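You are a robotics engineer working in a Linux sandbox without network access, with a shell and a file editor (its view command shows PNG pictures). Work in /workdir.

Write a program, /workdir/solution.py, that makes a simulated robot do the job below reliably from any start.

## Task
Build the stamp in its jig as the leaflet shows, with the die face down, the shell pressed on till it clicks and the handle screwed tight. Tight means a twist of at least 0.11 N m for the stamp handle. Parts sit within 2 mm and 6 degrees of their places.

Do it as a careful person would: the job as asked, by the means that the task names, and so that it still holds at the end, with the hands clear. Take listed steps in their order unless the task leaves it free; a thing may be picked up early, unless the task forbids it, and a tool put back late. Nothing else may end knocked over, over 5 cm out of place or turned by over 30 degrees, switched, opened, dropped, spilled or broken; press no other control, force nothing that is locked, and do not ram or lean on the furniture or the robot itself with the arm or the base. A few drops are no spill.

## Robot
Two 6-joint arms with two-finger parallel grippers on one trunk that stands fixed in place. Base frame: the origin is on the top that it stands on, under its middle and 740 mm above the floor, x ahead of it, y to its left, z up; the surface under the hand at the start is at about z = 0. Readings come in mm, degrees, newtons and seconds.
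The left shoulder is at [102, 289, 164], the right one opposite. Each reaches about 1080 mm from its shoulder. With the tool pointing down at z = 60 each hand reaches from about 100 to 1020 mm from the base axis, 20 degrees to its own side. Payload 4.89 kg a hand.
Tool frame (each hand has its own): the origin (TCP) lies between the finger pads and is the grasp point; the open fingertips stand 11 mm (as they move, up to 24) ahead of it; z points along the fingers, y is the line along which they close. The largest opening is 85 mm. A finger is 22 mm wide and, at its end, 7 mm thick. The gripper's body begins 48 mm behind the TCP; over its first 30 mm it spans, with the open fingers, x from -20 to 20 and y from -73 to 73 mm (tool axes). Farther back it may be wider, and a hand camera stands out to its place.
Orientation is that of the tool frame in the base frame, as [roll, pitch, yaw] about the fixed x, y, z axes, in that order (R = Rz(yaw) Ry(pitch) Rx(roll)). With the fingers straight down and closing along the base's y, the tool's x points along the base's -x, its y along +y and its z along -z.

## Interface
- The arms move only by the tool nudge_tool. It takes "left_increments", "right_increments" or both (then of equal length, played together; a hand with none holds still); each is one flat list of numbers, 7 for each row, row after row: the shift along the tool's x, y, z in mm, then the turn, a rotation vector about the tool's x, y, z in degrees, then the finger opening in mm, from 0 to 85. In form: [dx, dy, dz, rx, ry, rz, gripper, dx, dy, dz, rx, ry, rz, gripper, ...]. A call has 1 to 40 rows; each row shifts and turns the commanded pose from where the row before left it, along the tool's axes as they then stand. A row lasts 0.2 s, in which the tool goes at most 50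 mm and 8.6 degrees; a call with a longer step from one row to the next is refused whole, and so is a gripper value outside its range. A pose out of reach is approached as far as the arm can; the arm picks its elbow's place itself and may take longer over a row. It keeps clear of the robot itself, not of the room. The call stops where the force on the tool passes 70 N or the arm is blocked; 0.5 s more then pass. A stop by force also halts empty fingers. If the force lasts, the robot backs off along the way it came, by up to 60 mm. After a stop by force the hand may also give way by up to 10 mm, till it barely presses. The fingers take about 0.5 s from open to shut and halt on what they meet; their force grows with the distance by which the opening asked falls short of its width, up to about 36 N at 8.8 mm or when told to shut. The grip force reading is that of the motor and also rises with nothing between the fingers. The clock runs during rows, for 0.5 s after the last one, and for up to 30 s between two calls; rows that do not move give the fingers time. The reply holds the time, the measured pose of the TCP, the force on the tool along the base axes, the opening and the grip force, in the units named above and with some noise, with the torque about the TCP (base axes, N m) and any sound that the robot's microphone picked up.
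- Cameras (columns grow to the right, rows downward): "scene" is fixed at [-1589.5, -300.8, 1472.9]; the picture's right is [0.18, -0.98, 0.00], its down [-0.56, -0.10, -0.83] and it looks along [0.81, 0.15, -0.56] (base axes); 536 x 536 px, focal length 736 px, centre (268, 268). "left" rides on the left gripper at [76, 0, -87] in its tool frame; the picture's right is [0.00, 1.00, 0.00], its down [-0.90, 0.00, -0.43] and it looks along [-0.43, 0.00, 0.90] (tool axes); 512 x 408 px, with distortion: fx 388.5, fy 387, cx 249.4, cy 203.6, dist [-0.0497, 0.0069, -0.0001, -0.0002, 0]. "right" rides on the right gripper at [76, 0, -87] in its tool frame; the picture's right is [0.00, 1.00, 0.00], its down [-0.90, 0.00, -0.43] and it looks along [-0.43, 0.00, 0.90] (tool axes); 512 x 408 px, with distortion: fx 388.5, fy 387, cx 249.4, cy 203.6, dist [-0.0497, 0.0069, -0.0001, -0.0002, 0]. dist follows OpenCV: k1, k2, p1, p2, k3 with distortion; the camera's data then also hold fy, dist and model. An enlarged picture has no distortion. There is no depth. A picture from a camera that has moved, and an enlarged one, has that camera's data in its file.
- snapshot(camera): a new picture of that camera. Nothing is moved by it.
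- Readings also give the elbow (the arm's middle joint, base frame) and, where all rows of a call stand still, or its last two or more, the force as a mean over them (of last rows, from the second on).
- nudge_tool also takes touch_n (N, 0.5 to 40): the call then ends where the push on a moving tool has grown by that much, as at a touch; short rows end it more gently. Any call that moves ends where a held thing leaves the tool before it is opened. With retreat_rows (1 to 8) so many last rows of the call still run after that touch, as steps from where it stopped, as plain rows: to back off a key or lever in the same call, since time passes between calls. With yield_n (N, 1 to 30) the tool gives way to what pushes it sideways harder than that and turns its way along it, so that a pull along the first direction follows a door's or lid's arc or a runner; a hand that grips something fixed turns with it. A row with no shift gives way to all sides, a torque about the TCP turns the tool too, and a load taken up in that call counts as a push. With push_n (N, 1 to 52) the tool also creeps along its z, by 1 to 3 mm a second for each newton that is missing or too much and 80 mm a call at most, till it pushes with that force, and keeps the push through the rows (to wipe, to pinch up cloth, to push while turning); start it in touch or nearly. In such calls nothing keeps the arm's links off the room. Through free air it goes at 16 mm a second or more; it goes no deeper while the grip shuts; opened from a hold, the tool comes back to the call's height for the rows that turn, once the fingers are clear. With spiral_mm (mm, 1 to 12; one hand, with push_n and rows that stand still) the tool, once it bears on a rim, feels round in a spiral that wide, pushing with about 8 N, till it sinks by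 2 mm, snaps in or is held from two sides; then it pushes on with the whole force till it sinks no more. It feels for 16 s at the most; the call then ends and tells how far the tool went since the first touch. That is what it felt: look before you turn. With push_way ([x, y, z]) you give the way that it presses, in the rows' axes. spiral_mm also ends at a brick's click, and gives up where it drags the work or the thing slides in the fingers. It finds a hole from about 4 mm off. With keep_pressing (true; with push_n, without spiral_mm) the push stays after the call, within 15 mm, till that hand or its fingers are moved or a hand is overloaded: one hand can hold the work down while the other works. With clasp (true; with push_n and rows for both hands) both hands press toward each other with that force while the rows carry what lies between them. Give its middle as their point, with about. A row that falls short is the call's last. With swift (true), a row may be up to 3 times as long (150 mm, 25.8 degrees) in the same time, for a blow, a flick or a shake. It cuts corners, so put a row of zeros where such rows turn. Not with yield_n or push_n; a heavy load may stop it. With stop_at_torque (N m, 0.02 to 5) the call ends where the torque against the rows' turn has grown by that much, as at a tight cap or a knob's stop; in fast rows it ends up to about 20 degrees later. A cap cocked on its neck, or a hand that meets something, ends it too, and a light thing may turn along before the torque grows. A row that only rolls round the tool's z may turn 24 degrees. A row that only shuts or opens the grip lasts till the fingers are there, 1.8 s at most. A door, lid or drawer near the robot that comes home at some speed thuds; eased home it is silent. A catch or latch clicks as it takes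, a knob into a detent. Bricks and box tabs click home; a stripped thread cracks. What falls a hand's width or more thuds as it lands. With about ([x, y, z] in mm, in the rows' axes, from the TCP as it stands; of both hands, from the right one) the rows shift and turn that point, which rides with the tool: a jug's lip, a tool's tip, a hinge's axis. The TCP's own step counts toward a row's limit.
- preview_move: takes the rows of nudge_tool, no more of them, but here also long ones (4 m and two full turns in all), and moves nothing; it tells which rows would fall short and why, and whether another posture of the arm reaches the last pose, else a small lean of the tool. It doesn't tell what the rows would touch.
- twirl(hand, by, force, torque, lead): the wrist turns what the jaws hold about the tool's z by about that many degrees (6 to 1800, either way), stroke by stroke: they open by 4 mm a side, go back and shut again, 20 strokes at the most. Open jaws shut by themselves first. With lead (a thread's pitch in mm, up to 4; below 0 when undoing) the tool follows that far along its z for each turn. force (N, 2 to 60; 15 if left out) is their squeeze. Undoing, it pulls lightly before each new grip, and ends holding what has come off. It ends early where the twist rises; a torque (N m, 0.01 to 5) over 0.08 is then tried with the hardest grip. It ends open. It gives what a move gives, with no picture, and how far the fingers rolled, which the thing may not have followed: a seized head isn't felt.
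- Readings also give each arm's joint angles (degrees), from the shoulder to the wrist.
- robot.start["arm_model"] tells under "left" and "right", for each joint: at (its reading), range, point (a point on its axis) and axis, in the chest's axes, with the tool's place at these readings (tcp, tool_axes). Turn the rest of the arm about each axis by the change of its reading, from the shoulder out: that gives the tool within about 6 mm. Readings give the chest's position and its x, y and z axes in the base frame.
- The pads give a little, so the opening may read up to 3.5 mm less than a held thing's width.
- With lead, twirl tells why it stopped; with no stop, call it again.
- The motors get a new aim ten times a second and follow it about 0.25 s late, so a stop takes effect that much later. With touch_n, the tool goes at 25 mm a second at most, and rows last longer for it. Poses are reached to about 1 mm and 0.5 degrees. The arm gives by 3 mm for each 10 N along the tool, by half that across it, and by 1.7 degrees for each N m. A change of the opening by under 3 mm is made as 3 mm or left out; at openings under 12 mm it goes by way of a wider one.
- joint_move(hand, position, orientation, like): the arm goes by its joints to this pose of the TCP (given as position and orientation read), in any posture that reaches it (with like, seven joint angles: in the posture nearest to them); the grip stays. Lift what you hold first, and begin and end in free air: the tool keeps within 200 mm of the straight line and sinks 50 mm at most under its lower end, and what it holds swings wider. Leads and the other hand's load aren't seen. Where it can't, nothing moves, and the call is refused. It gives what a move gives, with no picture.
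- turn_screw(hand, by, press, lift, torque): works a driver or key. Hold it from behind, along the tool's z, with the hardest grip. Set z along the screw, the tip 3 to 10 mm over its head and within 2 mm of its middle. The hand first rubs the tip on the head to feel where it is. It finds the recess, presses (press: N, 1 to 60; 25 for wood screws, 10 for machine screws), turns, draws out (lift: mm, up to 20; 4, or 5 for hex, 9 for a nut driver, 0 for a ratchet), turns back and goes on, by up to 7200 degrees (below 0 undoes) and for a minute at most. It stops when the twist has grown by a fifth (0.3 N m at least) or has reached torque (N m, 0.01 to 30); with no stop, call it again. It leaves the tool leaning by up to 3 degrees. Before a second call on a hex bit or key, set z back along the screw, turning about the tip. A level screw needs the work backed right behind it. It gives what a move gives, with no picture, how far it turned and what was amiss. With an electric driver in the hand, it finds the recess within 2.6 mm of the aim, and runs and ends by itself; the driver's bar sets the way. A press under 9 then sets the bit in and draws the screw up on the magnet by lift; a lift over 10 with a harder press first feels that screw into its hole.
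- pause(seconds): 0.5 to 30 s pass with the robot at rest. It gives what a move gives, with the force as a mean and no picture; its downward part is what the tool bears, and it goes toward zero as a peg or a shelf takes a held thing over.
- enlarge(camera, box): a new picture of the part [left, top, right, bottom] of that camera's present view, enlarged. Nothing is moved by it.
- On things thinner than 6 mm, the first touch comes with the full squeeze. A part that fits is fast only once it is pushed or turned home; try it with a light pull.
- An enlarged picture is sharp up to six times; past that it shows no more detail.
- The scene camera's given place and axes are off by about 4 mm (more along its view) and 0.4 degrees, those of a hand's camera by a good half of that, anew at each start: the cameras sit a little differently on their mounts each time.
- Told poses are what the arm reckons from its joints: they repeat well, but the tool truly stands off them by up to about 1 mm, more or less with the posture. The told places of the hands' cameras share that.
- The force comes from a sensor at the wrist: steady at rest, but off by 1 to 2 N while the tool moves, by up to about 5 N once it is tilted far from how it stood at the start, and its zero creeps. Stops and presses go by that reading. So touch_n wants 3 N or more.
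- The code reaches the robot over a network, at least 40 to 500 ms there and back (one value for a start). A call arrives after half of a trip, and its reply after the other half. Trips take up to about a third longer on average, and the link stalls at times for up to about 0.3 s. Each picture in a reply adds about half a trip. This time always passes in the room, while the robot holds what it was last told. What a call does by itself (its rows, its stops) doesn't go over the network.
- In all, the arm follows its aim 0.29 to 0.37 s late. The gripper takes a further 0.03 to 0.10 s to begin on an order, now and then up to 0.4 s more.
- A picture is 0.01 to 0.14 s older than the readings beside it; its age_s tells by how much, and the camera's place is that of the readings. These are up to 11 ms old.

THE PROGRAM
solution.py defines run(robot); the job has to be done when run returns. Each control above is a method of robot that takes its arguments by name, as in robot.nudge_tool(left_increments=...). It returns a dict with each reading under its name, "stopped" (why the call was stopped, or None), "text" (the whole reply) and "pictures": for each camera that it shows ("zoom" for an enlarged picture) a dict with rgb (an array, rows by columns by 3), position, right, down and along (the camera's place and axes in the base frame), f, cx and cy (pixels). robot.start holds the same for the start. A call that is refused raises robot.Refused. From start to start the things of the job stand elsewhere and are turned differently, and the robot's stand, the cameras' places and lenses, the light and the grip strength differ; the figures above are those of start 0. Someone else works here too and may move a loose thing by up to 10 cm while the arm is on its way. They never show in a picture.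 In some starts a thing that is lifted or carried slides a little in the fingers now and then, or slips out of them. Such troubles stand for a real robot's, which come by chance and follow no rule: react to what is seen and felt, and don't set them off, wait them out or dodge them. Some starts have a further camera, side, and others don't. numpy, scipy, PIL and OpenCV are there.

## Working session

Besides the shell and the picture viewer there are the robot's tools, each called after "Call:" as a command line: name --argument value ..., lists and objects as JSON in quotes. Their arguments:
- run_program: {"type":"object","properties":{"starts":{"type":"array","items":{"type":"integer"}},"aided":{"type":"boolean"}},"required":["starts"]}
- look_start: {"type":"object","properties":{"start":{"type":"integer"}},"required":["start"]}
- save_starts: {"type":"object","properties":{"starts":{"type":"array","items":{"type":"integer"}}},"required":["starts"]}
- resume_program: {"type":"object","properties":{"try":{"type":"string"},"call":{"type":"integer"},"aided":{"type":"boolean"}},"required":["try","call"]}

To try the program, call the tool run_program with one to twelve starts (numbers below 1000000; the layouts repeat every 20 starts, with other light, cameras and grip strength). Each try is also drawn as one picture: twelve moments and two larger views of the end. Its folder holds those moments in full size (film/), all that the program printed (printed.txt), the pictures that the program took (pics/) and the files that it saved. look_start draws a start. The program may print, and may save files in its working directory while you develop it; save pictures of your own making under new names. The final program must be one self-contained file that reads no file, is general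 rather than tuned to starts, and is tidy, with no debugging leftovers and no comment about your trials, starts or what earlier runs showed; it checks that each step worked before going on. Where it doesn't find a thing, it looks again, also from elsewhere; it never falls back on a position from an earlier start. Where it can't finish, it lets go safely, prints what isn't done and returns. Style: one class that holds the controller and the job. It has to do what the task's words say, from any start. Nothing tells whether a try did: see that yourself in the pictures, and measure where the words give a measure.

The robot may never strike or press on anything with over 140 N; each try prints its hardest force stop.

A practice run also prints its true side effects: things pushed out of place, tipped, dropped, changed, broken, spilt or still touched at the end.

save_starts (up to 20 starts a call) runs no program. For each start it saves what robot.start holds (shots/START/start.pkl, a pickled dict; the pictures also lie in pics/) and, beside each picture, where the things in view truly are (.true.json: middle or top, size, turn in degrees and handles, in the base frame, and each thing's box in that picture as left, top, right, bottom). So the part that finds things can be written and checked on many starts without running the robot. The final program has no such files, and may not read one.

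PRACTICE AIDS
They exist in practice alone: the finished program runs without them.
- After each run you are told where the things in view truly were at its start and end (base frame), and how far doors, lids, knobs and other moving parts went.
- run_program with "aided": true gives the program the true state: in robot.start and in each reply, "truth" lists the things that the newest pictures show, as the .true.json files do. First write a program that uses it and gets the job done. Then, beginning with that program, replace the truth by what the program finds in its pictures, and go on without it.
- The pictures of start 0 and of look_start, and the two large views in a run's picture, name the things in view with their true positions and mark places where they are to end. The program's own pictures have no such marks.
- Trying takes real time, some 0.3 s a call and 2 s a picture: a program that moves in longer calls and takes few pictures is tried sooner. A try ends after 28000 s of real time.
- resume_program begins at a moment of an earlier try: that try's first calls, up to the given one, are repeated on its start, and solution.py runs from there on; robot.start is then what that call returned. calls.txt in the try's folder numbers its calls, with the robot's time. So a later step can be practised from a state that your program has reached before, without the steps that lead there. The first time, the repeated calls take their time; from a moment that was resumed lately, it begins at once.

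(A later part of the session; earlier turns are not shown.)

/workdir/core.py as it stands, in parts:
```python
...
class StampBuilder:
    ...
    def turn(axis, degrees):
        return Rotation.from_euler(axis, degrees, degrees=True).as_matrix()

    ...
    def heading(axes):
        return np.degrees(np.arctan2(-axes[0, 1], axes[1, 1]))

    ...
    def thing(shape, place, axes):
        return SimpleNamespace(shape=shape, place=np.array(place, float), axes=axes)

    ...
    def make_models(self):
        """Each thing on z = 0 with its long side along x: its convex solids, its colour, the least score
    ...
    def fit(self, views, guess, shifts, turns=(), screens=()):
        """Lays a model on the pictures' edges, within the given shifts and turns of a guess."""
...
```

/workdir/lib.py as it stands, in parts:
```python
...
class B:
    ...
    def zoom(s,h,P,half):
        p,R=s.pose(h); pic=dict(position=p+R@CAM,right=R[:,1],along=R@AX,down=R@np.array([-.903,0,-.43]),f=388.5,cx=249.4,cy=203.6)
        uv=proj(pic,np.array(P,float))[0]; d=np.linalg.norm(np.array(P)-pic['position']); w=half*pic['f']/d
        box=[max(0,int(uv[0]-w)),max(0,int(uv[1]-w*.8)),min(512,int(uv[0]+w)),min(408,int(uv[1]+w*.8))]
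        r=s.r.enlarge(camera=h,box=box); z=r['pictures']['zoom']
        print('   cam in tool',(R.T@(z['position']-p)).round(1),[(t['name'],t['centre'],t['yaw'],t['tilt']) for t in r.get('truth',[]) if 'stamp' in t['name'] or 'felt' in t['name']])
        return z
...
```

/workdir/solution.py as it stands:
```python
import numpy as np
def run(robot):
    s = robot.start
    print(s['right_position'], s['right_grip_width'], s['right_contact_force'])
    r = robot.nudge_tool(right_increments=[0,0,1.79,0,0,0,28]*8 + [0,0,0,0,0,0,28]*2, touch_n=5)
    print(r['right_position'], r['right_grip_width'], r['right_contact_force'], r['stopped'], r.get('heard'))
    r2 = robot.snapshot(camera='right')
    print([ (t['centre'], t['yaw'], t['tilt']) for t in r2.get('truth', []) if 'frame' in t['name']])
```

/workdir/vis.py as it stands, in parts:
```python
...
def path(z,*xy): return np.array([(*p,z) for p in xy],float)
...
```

View /tmp/cmp.png

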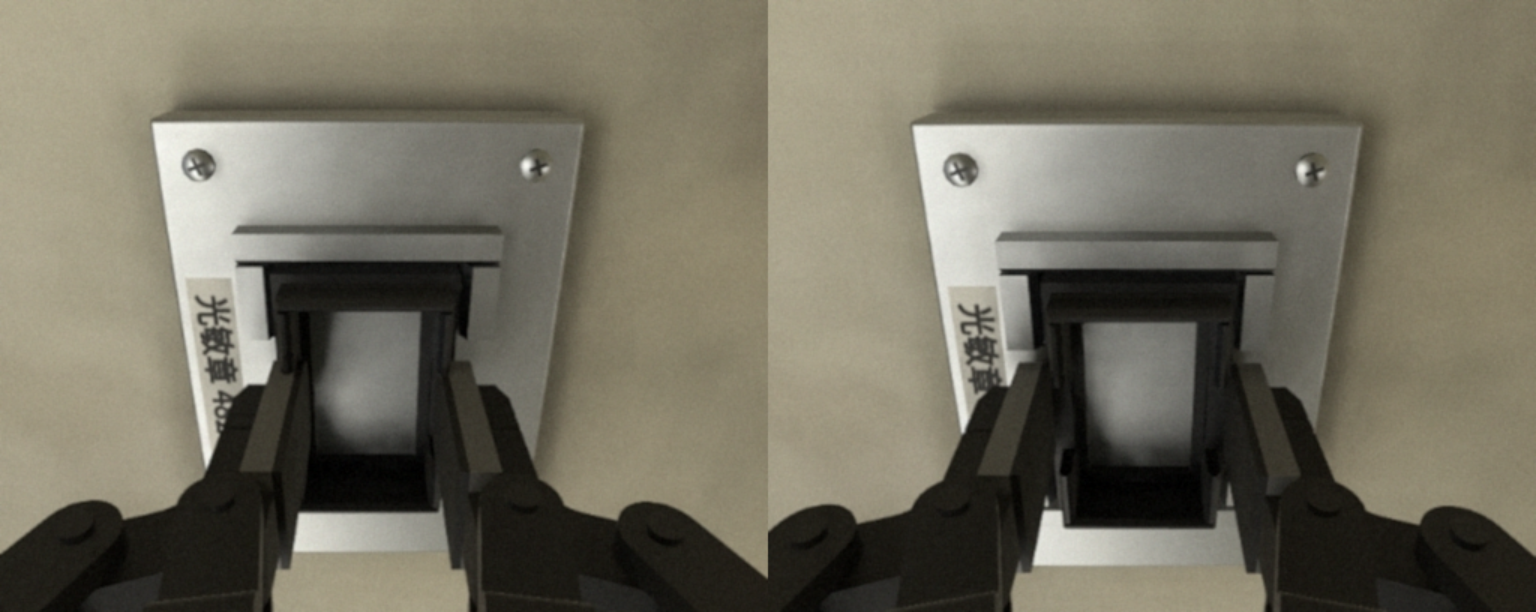

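```bash
cd /workdir; cp core.py solution.py; cp core.py final_058.py; awk 'length>120{print FILENAME": "FNR}' solution.py; python -m pyflakes solution.py 2>&1 | head; grep -n -i "truth\|open(\|pickle\|imwrite\|trial\|debug\|start [0-9]" solution.py; wc solution.py
```

```text
python3.13: No module named pyflakes
  978  6040 50730 solution.py
```

Call:
run_program --starts '[11000,11001,11002,11003,11004,11005,11006,11007,11008,11009,11010,11011]'

```text
start 11000: the program ran to its end; ended at 596 s after 301 calls; force stops 0; side effects: none; picture: runs/058_start11000/film.png
truly, at the start (base frame, mm): stamp frame middle [397.0, 38.0, 8.0], turned -32.0 degrees; stamp die middle [400.0, 161.0, 5.0], turned -108.0 degrees; ink felt middle [212.0, 164.0, 5.0], turned -149.0 degrees; stamp shell middle [213.0, -141.0, 14.0], turned -159.0 degrees; stamp handle middle [164.0, 83.0, 14.0], turned 84.0 degrees; leaflet middle [571.0, 76.0, 133.0], turned -87.0 degrees; pack of photo paper middle [612.0, 607.0, 39.0], turned -93.0 degrees; pack of photo paper middle [610.0, 610.0, 13.0], turned -86.0 degrees; box of label rolls middle [650.0, -500.0, 31.0], turned -97.0 degrees
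truly, at the end (base frame, mm): stamp frame middle [290.0, 50.0, 20.0], turned -90.0 degrees; stamp die middle [290.0, 50.0, 17.0], turned -90.0 degrees; ink felt middle [290.0, 50.0, 27.0], turned -90.0 degrees; stamp shell middle [290.0, 50.0, 33.0], turned -90.0 degrees; stamp handle middle [290.0, 50.0, 66.0], turned 111.0 degrees; leaflet middle [571.0, 76.0, 133.0], turned -87.0 degrees
The stamp is built.

start 11001: the program ran to its end; ended at 677 s after 326 calls; force stops 0; side effects: none; picture: runs/058_start11001/film.png
truly, at the start (base frame, mm): stamp frame middle [431.0, 134.0, 8.0], turned -94.0 degrees; stamp die middle [114.0, 65.0, 5.0], turned -149.0 degrees; ink felt middle [346.0, 136.0, 5.0], turned -87.0 degrees; stamp shell middle [273.0, -138.0, 14.0], turned -166.0 degrees; stamp handle middle [463.0, 25.0, 14.0], turned -35.0 degrees; leaflet middle [630.0, 107.0, 133.0], turned -88.0 degrees; pack of photo paper middle [662.0, 557.0, 39.0], turned -93.0 degrees; pack of photo paper middle [660.0, 560.0, 13.0], turned -86.0 degrees
truly, at the end (base frame, mm): stamp frame middle [340.0, 0.0, 20.0], turned -90.0 degrees; stamp shell middle [340.0, 0.0, 33.0], turned -90.0 degrees; stamp handle middle [340.0, 0.0, 66.0], turned -77.0 degrees; leaflet middle [630.0, 107.0, 133.0], turned -88.0 degrees
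The stamp is built.

start 11002: the program ran to its end; ended at 583 s after 254 calls; force stops 0; side effects: none; picture: runs/058_start11002/film.png
truly, at the start (base frame, mm): stamp frame middle [364.0, -183.0, 8.0], turned -37.0 degrees; stamp die middle [219.0, 137.0, 5.0], turned -94.0 degrees; ink felt middle [295.0, 175.0, 5.0], turned 61.0 degrees; stamp shell middle [206.0, 12.0, 14.0], turned -12.0 degrees; stamp handle middle [223.0, -155.0, 14.0], turned 115.0 degrees; leaflet middle [635.0, -72.0, 133.0], turned -86.0 degrees; pack of photo paper middle [662.0, 557.0, 39.0], turned -93.0 degrees; pack of photo paper middle [660.0, 560.0, 13.0], turned -86.0 degrees; box of label rolls middle [700.0, -550.0, 31.0], turned -97.0 degrees
truly, at the end (base frame, mm): stamp frame middle [340.0, 0.0, 20.0], turned -91.0 degrees; stamp shell middle [340.0, 0.0, 33.0], turned -91.0 degrees; stamp handle middle [340.0, 0.0, 66.0], turned -66.0 degrees; leaflet middle [635.0, -72.0, 133.0], turned -86.0 degrees
The stamp is built.

start 11003: the program ran to its end; ended at 838 s after 393 calls; force stops 0; side effects: none; picture: runs/058_start11003/film.png
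truly, at the start (base frame, mm): leaflet middle [544.0, -32.0, 133.0], turned -88.0 degrees; box of label rolls middle [600.0, -600.0, 31.0], turned -97.0 degrees
truly, at the end (base frame, mm): stamp frame middle [240.0, -49.0, 20.0], turned -90.0 degrees; stamp shell middle [240.0, -49.0, 33.0], turned 90.0 degrees; stamp handle middle [240.0, -49.0, 66.0], turned -80.0 degrees; leaflet middle [544.0, -32.0, 133.0], turned -88.0 degrees
The stamp is built.

start 11004: the program ran to its end; ended at 528 s after 262 calls; force stops 0; side effects: none; picture: runs/058_start11004/film.png
truly, at the start (base frame, mm): stamp frame middle [230.0, 94.0, 8.0], turned 131.0 degrees; stamp die middle [418.0, -46.0, 5.0], turned -133.0 degrees; ink felt middle [202.0, 210.0, 5.0], turned -12.0 degrees; stamp shell middle [222.0, -88.0, 14.0], turned -59.0 degrees; stamp handle middle [322.0, -245.0, 14.0], turned 172.0 degrees; leaflet middle [626.0, 32.0, 133.0], turned -86.0 degrees; box of label rolls middle [700.0, -500.0, 31.0], turned -97.0 degrees
truly, at the end (base frame, mm): stamp frame middle [340.0, 49.0, 20.0], turned 89.0 degrees; stamp die middle [340.0, 50.0, 17.0], turned -90.0 degrees; stamp shell middle [340.0, 49.0, 33.0], turned -91.0 degrees; stamp handle middle [340.0, 49.0, 66.0], turned -75.0 degrees; leaflet middle [626.0, 32.0, 133.0], turned -86.0 degrees
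The stamp is built.

start 11005: the program ran to its end; ended at 513 s after 252 calls; force stops 0; side effects: none; picture: runs/058_start11005/film.png
truly, at the start (base frame, mm): leaflet middle [607.0, -75.0, 133.0], turned -95.0 degrees; pack of photo paper middle [612.0, 557.0, 39.0], turned -93.0 degrees; box of label rolls middle [650.0, -550.0, 31.0], turned -97.0 degrees
truly, at the end (base frame, mm): stamp frame middle [290.0, 0.0, 20.0], turned -90.0 degrees; stamp shell middle [290.0, 0.0, 33.0], turned 90.0 degrees; stamp handle middle [290.0, 0.0, 66.0], turned 107.0 degrees; leaflet middle [607.0, -75.0, 133.0], turned -95.0 degrees
The stamp is built.

start 11006: the program ran to its end; ended at 814 s after 436 calls; force stops 0; side effects: none; picture: runs/058_start11006/film.png
truly, at the start (base frame, mm): stamp frame middle [270.0, -147.0, 8.0], turned 179.0 degrees; stamp die middle [377.0, 198.0, 5.0], turned -59.0 degrees; ink felt middle [131.0, 84.0, 5.0], turned -154.0 degrees; stamp shell middle [392.0, -59.0, 14.0], turned -168.0 degrees; stamp handle middle [380.0, -222.0, 14.0], turned 33.0 degrees; leaflet middle [592.0, -64.0, 133.0], turned -99.0 degrees; box of label rolls middle [650.0, -550.0, 31.0], turned -97.0 degrees; pack of photo paper middle [612.0, 557.0, 39.0], turned -93.0 degrees; pack of photo paper middle [610.0, 560.0, 13.0], turned -86.0 degrees
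truly, at the end (base frame, mm): stamp frame middle [290.0, 0.0, 20.0], turned -90.0 degrees; stamp die middle [291.0, 0.0, 17.0], turned -90.0 degrees; ink felt middle [291.0, 0.0, 27.0], turned -90.0 degrees; stamp shell middle [290.0, 0.0, 33.0], turned -90.0 degrees; stamp handle middle [290.0, 0.0, 66.0], turned 115.0 degrees; leaflet middle [592.0, -64.0, 133.0], turned -99.0 degrees
The stamp is built.

start 11007: the program ran to its end; ended at 545 s after 267 calls; force stops 0; side effects: none; picture: runs/058_start11007/film.png
truly, at the start (base frame, mm): stamp frame middle [293.0, -92.0, 8.0], turned -22.0 degrees; stamp die middle [313.0, 197.0, 5.0], turned -15.0 degrees; ink felt middle [437.0, 344.0, 5.0], turned 114.0 degrees; stamp shell middle [404.0, 208.0, 14.0], turned -130.0 degrees; stamp handle middle [362.0, -110.0, 14.0], turned 170.0 degrees; leaflet middle [633.0, 218.0, 133.0], turned -80.0 degrees; pack of photo paper middle [662.0, 657.0, 39.0], turned -93.0 degrees; pack of photo paper middle [660.0, 660.0, 13.0], turned -86.0 degrees; box of label rolls middle [700.0, -450.0, 31.0], turned -97.0 degrees
truly, at the end (base frame, mm): stamp frame middle [341.0, 100.0, 20.0], turned -90.0 degrees; stamp die middle [341.0, 100.0, 17.0], turned -90.0 degrees; ink felt middle [341.0, 100.0, 27.0], turned 90.0 degrees; stamp shell middle [341.0, 100.0, 33.0], turned -90.0 degrees; stamp handle middle [341.0, 100.0, 66.0], turned 107.0 degrees; leaflet middle [633.0, 218.0, 133.0], turned -80.0 degrees
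The stamp is built.

start 11008: the program ran to its end; ended at 630 s after 303 calls; force stops 0; side effects: none; picture: runs/058_start11008/film.png
truly, at the start (base frame, mm): stamp frame middle [287.0, 76.0, 8.0], turned -22.0 degrees; stamp die middle [382.0, 69.0, 5.0], turned -30.0 degrees; ink felt middle [326.0, 143.0, 5.0], turned 154.0 degrees; stamp shell middle [466.0, 17.0, 14.0], turned 171.0 degrees; stamp handle middle [262.0, -160.0, 14.0], turned -12.0 degrees; leaflet middle [638.0, -168.0, 133.0], turned -90.0 degrees; pack of photo paper middle [662.0, 507.0, 39.0], turned -93.0 degrees; pack of photo paper middle [660.0, 510.0, 13.0], turned -86.0 degrees
truly, at the end (base frame, mm): stamp frame middle [340.0, -50.0, 20.0], turned -91.0 degrees; stamp die middle [340.0, -50.0, 17.0], turned -91.0 degrees; ink felt middle [340.0, -50.0, 27.0], turned 89.0 degrees; stamp shell middle [340.0, -50.0, 33.0], turned 89.0 degrees; stamp handle middle [340.0, -50.0, 66.0], turned -74.0 degrees; leaflet middle [638.0, -168.0, 133.0], turned -90.0 degrees
The stamp is built.

start 11009: the program ran to its end; ended at 543 s after 256 calls; force stops 0; side effects: none; picture: runs/058_start11009/film.png
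truly, at the start (base frame, mm): stamp frame middle [337.0, 129.0, 8.0], turned -83.0 degrees; stamp die middle [185.0, 45.0, 5.0], turned 167.0 degrees; ink felt middle [467.0, 110.0, 5.0], turned -78.0 degrees; stamp shell middle [370.0, -154.0, 14.0], turned -42.0 degrees; stamp handle middle [235.0, -47.0, 14.0], turned -82.0 degrees; leaflet middle [648.0, 33.0, 133.0], turned -90.0 degrees; box of label rolls middle [700.0, -550.0, 31.0], turned -97.0 degrees; pack of photo paper middle [662.0, 557.0, 39.0], turned -93.0 degrees; pack of photo paper middle [660.0, 560.0, 13.0], turned -86.0 degrees
truly, at the end (base frame, mm): stamp frame middle [340.0, 0.0, 20.0], turned -91.0 degrees; stamp die middle [340.0, 0.0, 17.0], turned 89.0 degrees; ink felt middle [340.0, 0.0, 27.0], turned -91.0 degrees; stamp shell middle [340.0, 0.0, 33.0], turned -91.0 degrees; stamp handle middle [340.0, 0.0, 66.0], turned -77.0 degrees; leaflet middle [648.0, 33.0, 133.0], turned -90.0 degrees
The stamp is built.

start 11010: the program ran to its end; ended at 724 s after 364 calls; force stops 0; side effects: none; picture: runs/058_start11010/film.png
truly, at the start (base frame, mm): stamp frame middle [312.0, -225.0, 8.0], turned -56.0 degrees; stamp die middle [472.0, 160.0, 5.0], turned 12.0 degrees; ink felt middle [220.0, 219.0, 5.0], turned 6.0 degrees; stamp shell middle [221.0, -193.0, 14.0], turned 121.0 degrees; stamp handle middle [395.0, -274.0, 14.0], turned -30.0 degrees; leaflet middle [605.0, -134.0, 133.0], turned -85.0 degrees
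truly, at the end (base frame, mm): stamp frame middle [340.0, -100.0, 20.0], turned -91.0 degrees; stamp die middle [341.0, -100.0, 17.0], turned 89.0 degrees; ink felt middle [341.0, -101.0, 27.0], turned 89.0 degrees; stamp shell middle [340.0, -100.0, 33.0], turned 89.0 degrees; stamp handle middle [340.0, -100.0, 66.0], turned -126.0 degrees; leaflet middle [605.0, -134.0, 133.0], turned -85.0 degrees
The stamp is built.

start 11011: the program ran to its end; ended at 573 s after 283 calls; force stops 0; side effects: none; picture: runs/058_start11011/film.png
truly, at the start (base frame, mm): stamp frame middle [135.0, 64.0, 8.0], turned 113.0 degrees; stamp die middle [414.0, 315.0, 5.0], turned -33.0 degrees; ink felt middle [147.0, 157.0, 5.0], turned -37.0 degrees; stamp shell middle [206.0, -240.0, 14.0], turned -130.0 degrees; stamp handle middle [230.0, -130.0, 14.0], turned -130.0 degrees; leaflet middle [503.0, -134.0, 133.0], turned -91.0 degrees; pack of photo paper middle [562.0, 557.0, 39.0], turned -93.0 degrees; pack of photo paper middle [560.0, 560.0, 13.0], turned -86.0 degrees
truly, at the end (base frame, mm): stamp shell middle [240.0, -1.0, 33.0], turned -90.0 degrees; stamp handle middle [240.0, -1.0, 66.0], turned -60.0 degrees; leaflet middle [503.0, -134.0, 133.0], turned -91.0 degrees
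The stamp is built.
```

Call:
run_program --starts '[11012,11013,11014,11015,11016,11017,11018,11019,23456,345671,456783,987650]'

```text
start 11012: the program ran to its end; ended at 589 s after 289 calls; force stops 0; side effects: none; picture: runs/059_start11012/film.png
truly, at the start (base frame, mm): stamp shell middle [227.0, -190.0, 14.0], turned -145.0 degrees; stamp handle middle [420.0, -43.0, 14.0], turned -125.0 degrees; leaflet middle [647.0, -2.0, 133.0], turned -94.0 degrees; box of label rolls middle [700.0, -650.0, 31.0], turned -97.0 degrees
truly, at the end (base frame, mm): stamp frame middle [340.0, -100.0, 20.0], turned -91.0 degrees; stamp shell middle [340.0, -100.0, 33.0], turned -91.0 degrees; stamp handle middle [340.0, -100.0, 66.0], turned -66.0 degrees; leaflet middle [647.0, -2.0, 133.0], turned -94.0 degrees
The stamp is built.

start 11013: the program ran to its end; ended at 563 s after 278 calls; force stops 0; side effects: none; picture: runs/059_start11013/film.png
truly, at the start (base frame, mm): stamp handle middle [436.0, -88.0, 14.0], turned -124.0 degrees; leaflet middle [610.0, -91.0, 133.0], turned -91.0 degrees; box of label rolls middle [650.0, -600.0, 31.0], turned -97.0 degrees
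truly, at the end (base frame, mm): stamp frame middle [290.0, -50.0, 20.0], turned 89.0 degrees; stamp shell middle [290.0, -50.0, 33.0], turned -91.0 degrees; stamp handle middle [290.0, -50.0, 66.0], turned -78.0 degrees; leaflet middle [610.0, -91.0, 133.0], turned -91.0 degrees
The stamp is built.

start 11014: the program ran to its end; ended at 746 s after 330 calls; force stops 0; side effects: none; picture: runs/059_start11014/film.png
truly, at the start (base frame, mm): stamp frame middle [470.0, 98.0, 8.0], turned 113.0 degrees; stamp die middle [238.0, 66.0, 5.0], turned 71.0 degrees; ink felt middle [243.0, 304.0, 5.0], turned -9.0 degrees; stamp shell middle [471.0, -72.0, 14.0], turned -43.0 degrees; stamp handle middle [307.0, -117.0, 14.0], turned -164.0 degrees; leaflet middle [641.0, -117.0, 133.0], turned -85.0 degrees; pack of photo paper middle [662.0, 557.0, 39.0], turned -93.0 degrees; pack of photo paper middle [660.0, 560.0, 13.0], turned -86.0 degrees
truly, at the end (base frame, mm): stamp frame middle [340.0, 0.0, 20.0], turned 89.0 degrees; stamp die middle [340.0, 0.0, 17.0], turned 89.0 degrees; ink felt middle [340.0, 0.0, 27.0], turned -91.0 degrees; stamp shell middle [340.0, 0.0, 33.0], turned -91.0 degrees; stamp handle middle [340.0, 0.0, 66.0], turned -78.0 degrees; leaflet middle [641.0, -117.0, 133.0], turned -85.0 degrees
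The stamp is built.

start 11015: the program ran to its end; ended at 651 s after 294 calls; force stops 0; side effects: none; picture: runs/059_start11015/film.png
truly, at the start (base frame, mm): stamp frame middle [354.0, 30.0, 8.0], turned -160.0 degrees; stamp die middle [179.0, 76.0, 5.0], turned -39.0 degrees; ink felt middle [304.0, -190.0, 5.0], turned 17.0 degrees; stamp shell middle [238.0, -261.0, 14.0], turned 78.0 degrees; stamp handle middle [111.0, -52.0, 14.0], turned 150.0 degrees; leaflet middle [514.0, -130.0, 133.0], turned -92.0 degrees; box of label rolls middle [600.0, -650.0, 31.0], turned -97.0 degrees
truly, at the end (base frame, mm): stamp shell middle [240.0, -100.0, 33.0], turned 89.0 degrees; stamp handle middle [240.0, -100.0, 66.0], turned -80.0 degrees; leaflet middle [514.0, -130.0, 133.0], turned -92.0 degrees
The stamp is built.

start 11016: the program ran to its end; ended at 632 s after 306 calls; force stops 0; side effects: none; picture: runs/059_start11016/film.png
truly, at the start (base frame, mm): stamp shell middle [383.0, -89.0, 14.0], turned -67.0 degrees; leaflet middle [557.0, -138.0, 133.0], turned -98.0 degrees; pack of photo paper middle [612.0, 507.0, 39.0], turned -93.0 degrees; pack of photo paper middle [610.0, 510.0, 13.0], turned -86.0 degrees
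truly, at the end (base frame, mm): stamp handle middle [290.0, -50.0, 66.0], turned 96.0 degrees; leaflet middle [557.0, -138.0, 133.0], turned -98.0 degrees
The stamp is built.

start 11017: the program ran to its end; ended at 592 s after 290 calls; force stops 0; side effects: none; picture: runs/059_start11017/film.png
truly, at the start (base frame, mm): leaflet middle [615.0, -51.0, 133.0], turned -106.0 degrees; box of label rolls middle [700.0, -550.0, 31.0], turned -97.0 degrees
truly, at the end (base frame, mm): stamp frame middle [340.0, 0.0, 20.0], turned 90.0 degrees; stamp shell middle [340.0, 0.0, 33.0], turned 90.0 degrees; stamp handle middle [340.0, 0.0, 66.0], turned -76.0 degrees; leaflet middle [615.0, -51.0, 133.0], turned -106.0 degrees
The stamp is built.

start 11018: the program ran to its end; ended at 637 s after 299 calls; force stops 0; side effects: none; picture: runs/059_start11018/film.png
truly, at the start (base frame, mm): stamp frame middle [266.0, 71.0, 8.0], turned -22.0 degrees; stamp die middle [363.0, 229.0, 5.0], turned 127.0 degrees; ink felt middle [395.0, -126.0, 5.0], turned -38.0 degrees; stamp shell middle [419.0, -268.0, 14.0], turned -33.0 degrees; stamp handle middle [239.0, -133.0, 14.0], turned 11.0 degrees; leaflet middle [586.0, -3.0, 133.0], turned -87.0 degrees; box of label rolls middle [700.0, -550.0, 31.0], turned -97.0 degrees
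truly, at the end (base frame, mm): stamp frame middle [341.0, 0.0, 20.0], turned -90.0 degrees; stamp die middle [340.0, -1.0, 17.0], turned 90.0 degrees; ink felt middle [340.0, -1.0, 27.0], turned -90.0 degrees; stamp shell middle [341.0, 0.0, 33.0], turned -90.0 degrees; stamp handle middle [341.0, 0.0, 66.0], turned 108.0 degrees; leaflet middle [586.0, -3.0, 133.0], turned -87.0 degrees
The stamp is built.

start 11019: the program ran to its end; ended at 682 s after 302 calls; force stops 0; side effects: none; picture: runs/059_start11019/film.png
truly, at the start (base frame, mm): stamp frame middle [199.0, -54.0, 8.0], turned 31.0 degrees; stamp die middle [294.0, 357.0, 5.0], turned -14.0 degrees; ink felt middle [473.0, 7.0, 5.0], turned 136.0 degrees; stamp shell middle [418.0, 151.0, 14.0], turned 13.0 degrees; stamp handle middle [334.0, -204.0, 14.0], turned 36.0 degrees; leaflet middle [648.0, -105.0, 133.0], turned -84.0 degrees; pack of photo paper middle [662.0, 557.0, 39.0], turned -93.0 degrees; pack of photo paper middle [660.0, 560.0, 13.0], turned -86.0 degrees
truly, at the end (base frame, mm): stamp frame middle [340.0, 0.0, 20.0], turned 90.0 degrees; stamp die middle [339.0, -1.0, 17.0], turned -90.0 degrees; ink felt middle [339.0, -1.0, 27.0], turned 90.0 degrees; stamp shell middle [340.0, 0.0, 33.0], turned 90.0 degrees; stamp handle middle [340.0, 0.0, 66.0], turned -80.0 degrees; leaflet middle [648.0, -105.0, 133.0], turned -84.0 degrees
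The stamp is built.

start 23456: the program ran to its end; ended at 632 s after 290 calls; force stops 0; side effects: none; picture: runs/059_start23456/film.png
truly, at the start (base frame, mm): leaflet middle [557.0, -138.0, 133.0], turned -98.0 degrees; pack of photo paper middle [612.0, 507.0, 39.0], turned -93.0 degrees; pack of photo paper middle [610.0, 510.0, 13.0], turned -86.0 degrees
truly, at the end (base frame, mm): stamp handle middle [290.0, -50.0, 66.0], turned 115.0 degrees; leaflet middle [557.0, -138.0, 133.0], turned -98.0 degrees
The stamp is built.

start 345671: the program ran to its end; ended at 552 s after 264 calls; force stops 0; side effects: none; picture: runs/059_start345671/film.png
truly, at the start (base frame, mm): stamp frame middle [135.0, 64.0, 8.0], turned 113.0 degrees; stamp die middle [414.0, 315.0, 5.0], turned -33.0 degrees; ink felt middle [147.0, 157.0, 5.0], turned -37.0 degrees; stamp shell middle [206.0, -240.0, 14.0], turned -130.0 degrees; stamp handle middle [230.0, -130.0, 14.0], turned -130.0 degrees; leaflet middle [503.0, -134.0, 133.0], turned -91.0 degrees; pack of photo paper middle [562.0, 557.0, 39.0], turned -93.0 degrees; pack of photo paper middle [560.0, 560.0, 13.0], turned -86.0 degrees
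truly, at the end (base frame, mm): stamp frame middle [240.0, 0.0, 20.0], turned 89.0 degrees; stamp die middle [240.0, -1.0, 17.0], turned -91.0 degrees; ink felt middle [240.0, 0.0, 27.0], turned -91.0 degrees; stamp shell middle [240.0, 0.0, 33.0], turned -91.0 degrees; stamp handle middle [240.0, 0.0, 66.0], turned 104.0 degrees; leaflet middle [503.0, -134.0, 133.0], turned -91.0 degrees
The stamp is built.

start 456783: the program ran to its end; ended at 403 s after 227 calls; force stops 0; side effects: none; picture: runs/059_start456783/film.png
truly, at the start (base frame, mm): stamp frame middle [211.0, -190.0, 8.0], turned 18.0 degrees; stamp die middle [274.0, 231.0, 5.0], turned 75.0 degrees; ink felt middle [354.0, -150.0, 5.0], turned -32.0 degrees; stamp shell middle [45.0, -110.0, 14.0], turned -151.0 degrees; stamp handle middle [72.0, -261.0, 14.0], turned -84.0 degrees; leaflet middle [544.0, -32.0, 133.0], turned -88.0 degrees; box of label rolls middle [600.0, -600.0, 31.0], turned -97.0 degrees
truly, at the end (base frame, mm): stamp frame middle [239.0, -50.0, 20.0], turned 90.0 degrees; stamp shell middle [239.0, -50.0, 33.0], turned 90.0 degrees; stamp handle middle [72.0, -261.0, 14.0], turned -84.0 degrees; leaflet middle [544.0, -32.0, 133.0], turned -88.0 degrees
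Not done: handle (the jig could not be made out).

start 987650: the program ran to its end; ended at 748 s after 328 calls; force stops 0; side effects: none; picture: runs/059_start987650/film.png
truly, at the start (base frame, mm): stamp frame middle [312.0, -225.0, 8.0], turned -56.0 degrees; stamp die middle [472.0, 160.0, 5.0], turned 12.0 degrees; ink felt middle [220.0, 219.0, 5.0], turned 6.0 degrees; stamp shell middle [221.0, -193.0, 14.0], turned 121.0 degrees; stamp handle middle [395.0, -274.0, 14.0], turned -30.0 degrees; box of label rolls middle [700.0, -650.0, 31.0], turned -97.0 degrees; leaflet middle [605.0, -134.0, 133.0], turned -85.0 degrees
truly, at the end (base frame, mm): stamp frame middle [340.0, -100.0, 20.0], turned 89.0 degrees; stamp die middle [341.0, -100.0, 17.0], turned 89.0 degrees; stamp shell middle [340.0, -100.0, 33.0], turned 89.0 degrees; stamp handle middle [340.0, -100.0, 66.0], turned -61.0 degrees; leaflet middle [605.0, -134.0, 133.0], turned -85.0 degrees
The stamp is built.
```

```bash
cd /workdir; R=runs/059_start456783; awk '{print $1,$2,$4}' $R/calls.txt | tail -75 | tr '\n' ';'; echo; ls $R/pics | grep png | tail -40 | tr '\n' ' '
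```

```text
153 282.1 nudge_tool;154 283.8 nudge_tool;155 285.5 nudge_tool;156 288.0 nudge_tool;157 289.7 nudge_tool;158 290.6 nudge_tool;159 291.9 nudge_tool;160 293.4 nudge_tool;161 296.3 nudge_tool;162 298.1 nudge_tool;163 299.4 nudge_tool;164 299.5 preview_move;165 299.5 preview_move;166 299.6 preview_move;167 299.7 preview_move;168 299.7 preview_move;169 299.8 preview_move;170 299.8 preview_move;171 299.9 preview_move;172 299.9 preview_move;173 299.9 preview_move;174 300.0 preview_move;175 300.1 preview_move;176 300.1 preview_move;177 300.1 preview_move;178 300.2 preview_move;179 300.3 preview_move;180 309.0 nudge_tool;181 316.7 nudge_tool;182 318.2 nudge_tool;183 321.8 nudge_tool;184 321.8 enlarge;185 325.4 nudge_tool;186 325.4 enlarge;187 329.2 nudge_tool;188 329.2 enlarge;189 332.8 nudge_tool;190 332.8 enlarge;191 335.8 nudge_tool;192 337.4 nudge_tool;193 337.4 preview_move;194 343.5 nudge_tool;195 343.7 snapshot;196 344.5 preview_move;197 346.6 nudge_tool;198 346.7 snapshot;199 349.7 nudge_tool;200 351.2 nudge_tool;201 355.0 nudge_tool;202 355.0 enlarge;203 358.8 nudge_tool;204 358.8 enlarge;205 362.6 nudge_tool;206 362.6 enlarge;207 366.2 nudge_tool;208 366.2 enlarge;209 369.1 nudge_tool;210 370.6 nudge_tool;211 370.7 preview_move;212 376.8 nudge_tool;213 376.8 snapshot;214 377.7 preview_move;215 379.8 nudge_tool;216 379.8 snapshot;217 382.8 nudge_tool;218 384.4 nudge_tool;219 387.9 nudge_tool;220 387.9 enlarge;221 391.7 nudge_tool;222 391.8 enlarge;223 395.3 nudge_tool;224 395.4 enlarge;225 398.9 nudge_tool;226 398.9 enlarge;227 402.6 nudge_tool;
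023_zoom.png 025_zoom.png 032_right.png 036_right.png 040_right.png 044_right.png 050_zoom.png 066_zoom.png 074_zoom.png 094_zoom.png 106_right.png 109_right.png 113_right.png 116_right.png 119_right.png 124_zoom.png 137_zoom.png 145_zoom.png 156_right.png 159_right.png 162_right.png 166_right.png 171_zoom.png 182_zoom.png 217_zoom.png 220_zoom.png 222_zoom.png 224_zoom.png 230_left.png 233_left.png 237_zoom.png 239_zoom.png 242_zoom.png 244_zoom.png 249_left.png 252_left.png 257_zoom.png 259_zoom.png 261_zoom.png 263_zoom.png 
```

View /workdir/runs/059_start456783/film.png

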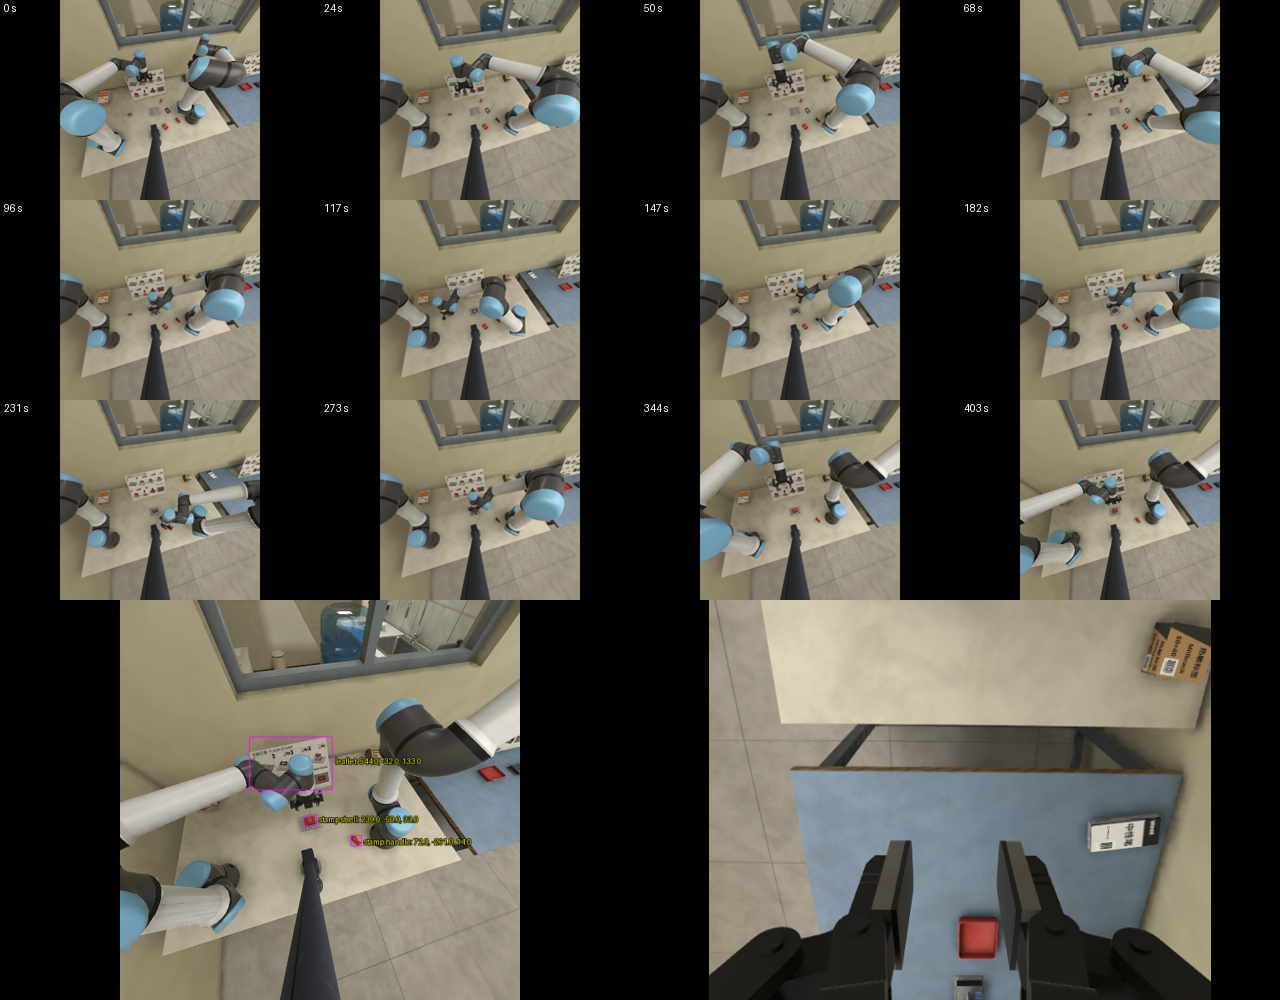

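```bash
cd /workdir; R=runs/059_start456783; ls $R/pics | grep png | head -12 | tr '\n' ' '; cat $R/pics/217_zoom.json; echo; cat $R/pics/230_left.json; echo; python - <<'EOF'
import cv2, numpy as np, glob
R='runs/059_start456783/pics/'
import os
z=sorted(f for f in os.listdir(R) if f.endswith('zoom.png'))
rows=[z[:4], z[-12:-8], z[-4:]]
def im(f):
    i=cv2.imread(R+f); c=np.zeros((420,512,3),np.uint8); c[:min(420,i.shape[0]),:i.shape[1]]=i[:420,:512]; return c
cv2.imwrite('/tmp/cal.png', np.vstack([np.hstack([im(f) for f in r]) for r in rows]))
print(rows)
EOF
```

```text
000_left.png 000_right.png 000_scene.png 009_right.png 012_right.png 018_zoom.png 020_zoom.png 023_zoom.png 025_zoom.png 032_right.png 036_right.png 040_right.png {"position": [240.2, -126.0, 187.4], "right": [-1.0, 0.0007, -0.0035], "down": [-0.0009, 0.9025, 0.4307], "along": [0.0035, 0.4307, -0.9025], "f": 562.4, "cx": 251.3, "cy": 242.9, "age_s": 0.03}
{"position": [269.4, -0.8, 469.9], "right": [-0.0, 1.0, -0.002], "down": [1.0, 0.0001, 0.0097], "along": [0.0097, -0.002, -1.0], "f": 388.5, "cx": 249.4, "cy": 203.6, "fy": 387.0, "dist": [-0.0497, 0.0069, -0.0001, -0.0002, 0], "model": "radial", "age_s": 0.018}
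[['018_zoom.png', '020_zoom.png', '023_zoom.png', '025_zoom.png'], ['217_zoom.png', '220_zoom.png', '222_zoom.png', '224_zoom.png'], ['257_zoom.png', '259_zoom.png', '261_zoom.png', '263_zoom.png']]
```

View /tmp/cal.png

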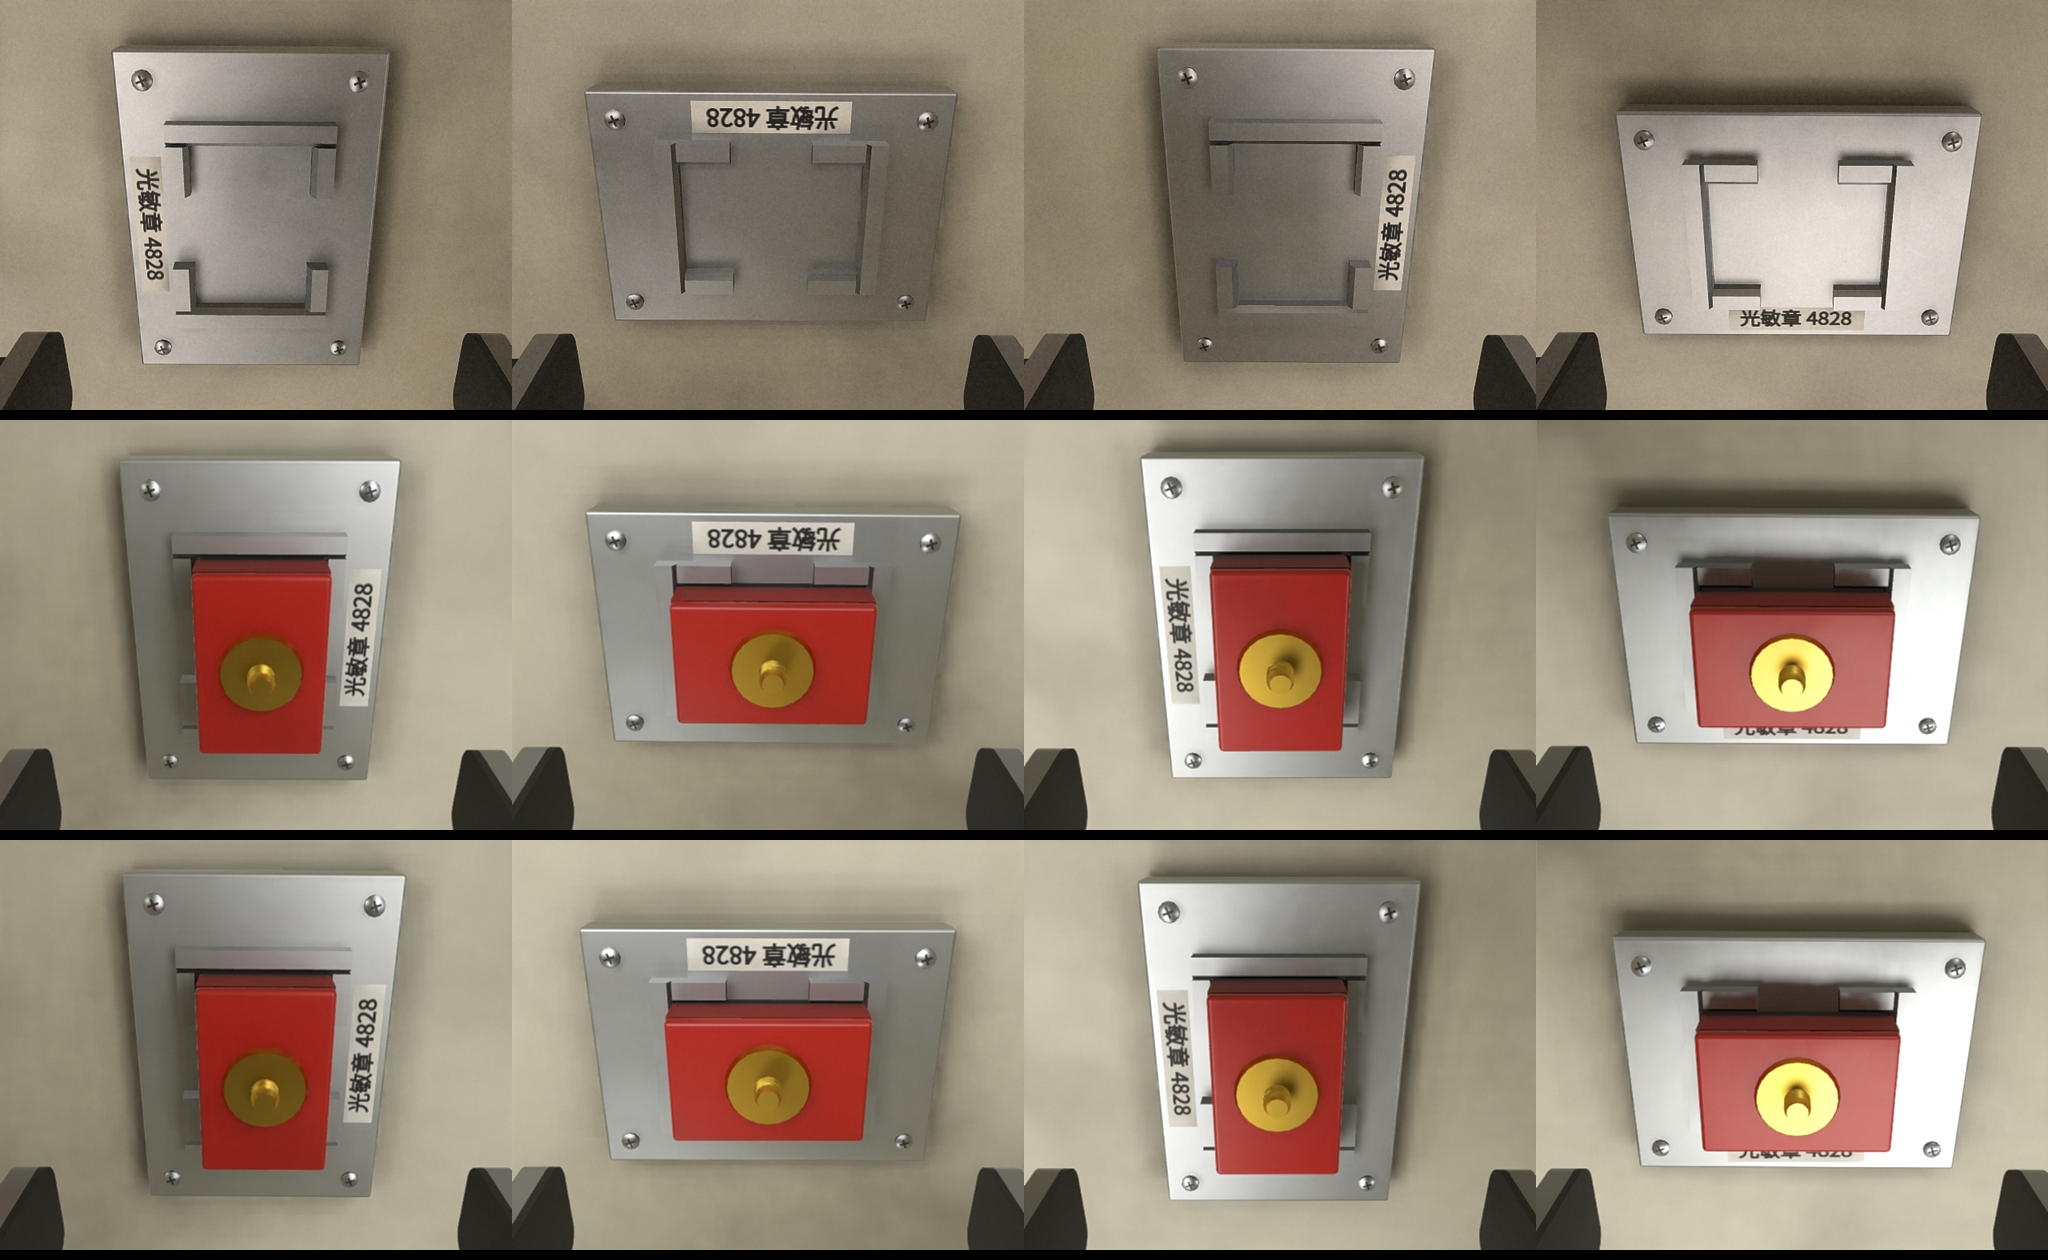

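```bash
cd /workdir; cat > calib_off.py <<'EOF'
import sys, json, glob, os, cv2, numpy as np, importlib.util
from scipy.spatial.transform import Rotation
from scipy.stats import qmc
def load(path='core.py'):
    spec = importlib.util.spec_from_file_location('core', path); m = importlib.util.module_from_spec(spec); spec.loader.exec_module(m); return m
def builder(m):
    b = m.StampBuilder.__new__(m.StampBuilder); b.models = b.make_models(); b.spread = qmc.Sobol(6, seed=0).random(4096) * 2 - 1; b.things = {}
    return b
MOUNT = np.array([[0, 1, 0], [-0.9025, 0, -0.4307], [-0.4307, 0, 0.9025]])
def view(png):
    d = json.load(open(png[:-4] + '.json')); d['rgb'] = cv2.imread(png)[..., ::-1].copy()
    d['axes'] = np.array([d[k] for k in ('right', 'down', 'along')]); d['position'] = np.array(d['position'])
    A = d['axes'].T @ MOUNT; d['tool'] = (d['position'] - A @ (76, 0, -87), A); d['opening'] = 85
    return d
def groups(run):
    calls = [l.split() for l in open(run + '/calls.txt') if len(l.split()) > 3]
    z = sorted(glob.glob(run + '/pics/*zoom.png'), key=lambda p: int(os.path.basename(p).split('_')[0]))
    e = [int(c[0]) for c in calls if c[3] == 'enlarge']
    i = 0
    while i + 3 < len(e) and len(z) == len(e):
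        if e[i + 3] - e[i] == 6: yield z[i:i + 4]; i += 4
        else: i += 1
if __name__ == '__main__':
    m = load(); b = builder(m); X, Y, Z = np.eye(3)
    for g in groups(sys.argv[1]):
        views = [view(p) for p in g]
        place, axes, error = np.r_[np.mean([v['tool'][0] for v in views], 0)[:2], 0], b.turn('z', 90), np.zeros(3)
        system = np.vstack([np.c_[X, Y, -v["tool"][1]] for v in views])
        for shifts in ((10 * X, 10 * Y), (4 * X, 4 * Y, 6 * Z), (2 * X, 2 * Y)):
            fits = [b.fit([dict(v, position=v["position"] + v["tool"][1] @ error)], b.thing("jig", place, axes), shifts, [2 * Z]) for v in views]
            measured = np.concatenate([f.place for f in fits]); sol = np.linalg.lstsq(system, measured, rcond=None)[0]
            place[:2], error = sol[:2], error + sol[2:]
            axes = Rotation.from_matrix([f.axes for f in fits]).mean().as_matrix()
            print(os.path.basename(g[0]), place.round(2), error.round(2), round(b.heading(axes), 2), 'res', np.abs(system @ sol - measured).max().round(2), np.round([f.score for f in fits], 2), np.round(np.mean([f.score for f in fits]), 3))
EOF
python calib_off.py runs/059_start456783
```

```text
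018_zoom.png [240.27 -49.28   0.  ] [ 1.98 -0.35  0.  ] 89.68 res 0.19 [0.46 0.47 0.49 0.49] 0.477
018_zoom.png [240.39 -49.62   0.  ] [ 2.88 -0.51 -2.11] 89.74 res 0.52 [0.68 0.71 0.64 0.67] 0.673
018_zoom.png [240.41 -49.55   0.  ] [ 2.84 -0.53 -2.11] 89.73 res 0.19 [0.68 0.7  0.61 0.67] 0.664
217_zoom.png [239.9  -50.48   0.  ] [-0.42 -1.08  0.  ] 89.77 res 0.3 [0.54 0.5  0.58 0.48] 0.524
217_zoom.png [239.58 -50.28   0.  ] [-0.58 -1.54  0.9 ] 89.85 res 3.7 [0.57 0.43 0.61 0.52] 0.532
217_zoom.png [239.84 -49.88   0.  ] [-0.8  -1.55  0.9 ] 89.82 res 0.71 [0.55 0.4  0.47 0.49] 0.479
237_zoom.png [239.79 -50.48   0.  ] [-0.39 -1.06  0.  ] 89.78 res 0.28 [0.53 0.5  0.58 0.47] 0.519
237_zoom.png [239.43 -50.3    0.  ] [-0.46 -1.49  0.82] 89.83 res 3.51 [0.56 0.42 0.61 0.51] 0.525
237_zoom.png [239.76 -49.95   0.  ] [-0.73 -1.48  0.82] 89.81 res 0.58 [0.55 0.4  0.48 0.5 ] 0.481
257_zoom.png [239.95 -50.44   0.  ] [-0.31 -0.97 -0.  ] 89.79 res 0.37 [0.55 0.49 0.58 0.48] 0.528
257_zoom.png [239.61 -50.22   0.  ] [-0.4  -1.45  0.83] 89.82 res 3.75 [0.57 0.43 0.61 0.51] 0.528
257_zoom.png [239.91 -49.94   0.  ] [-0.63 -1.5   0.83] 89.82 res 0.53 [0.54 0.41 0.49 0.45] 0.472
```

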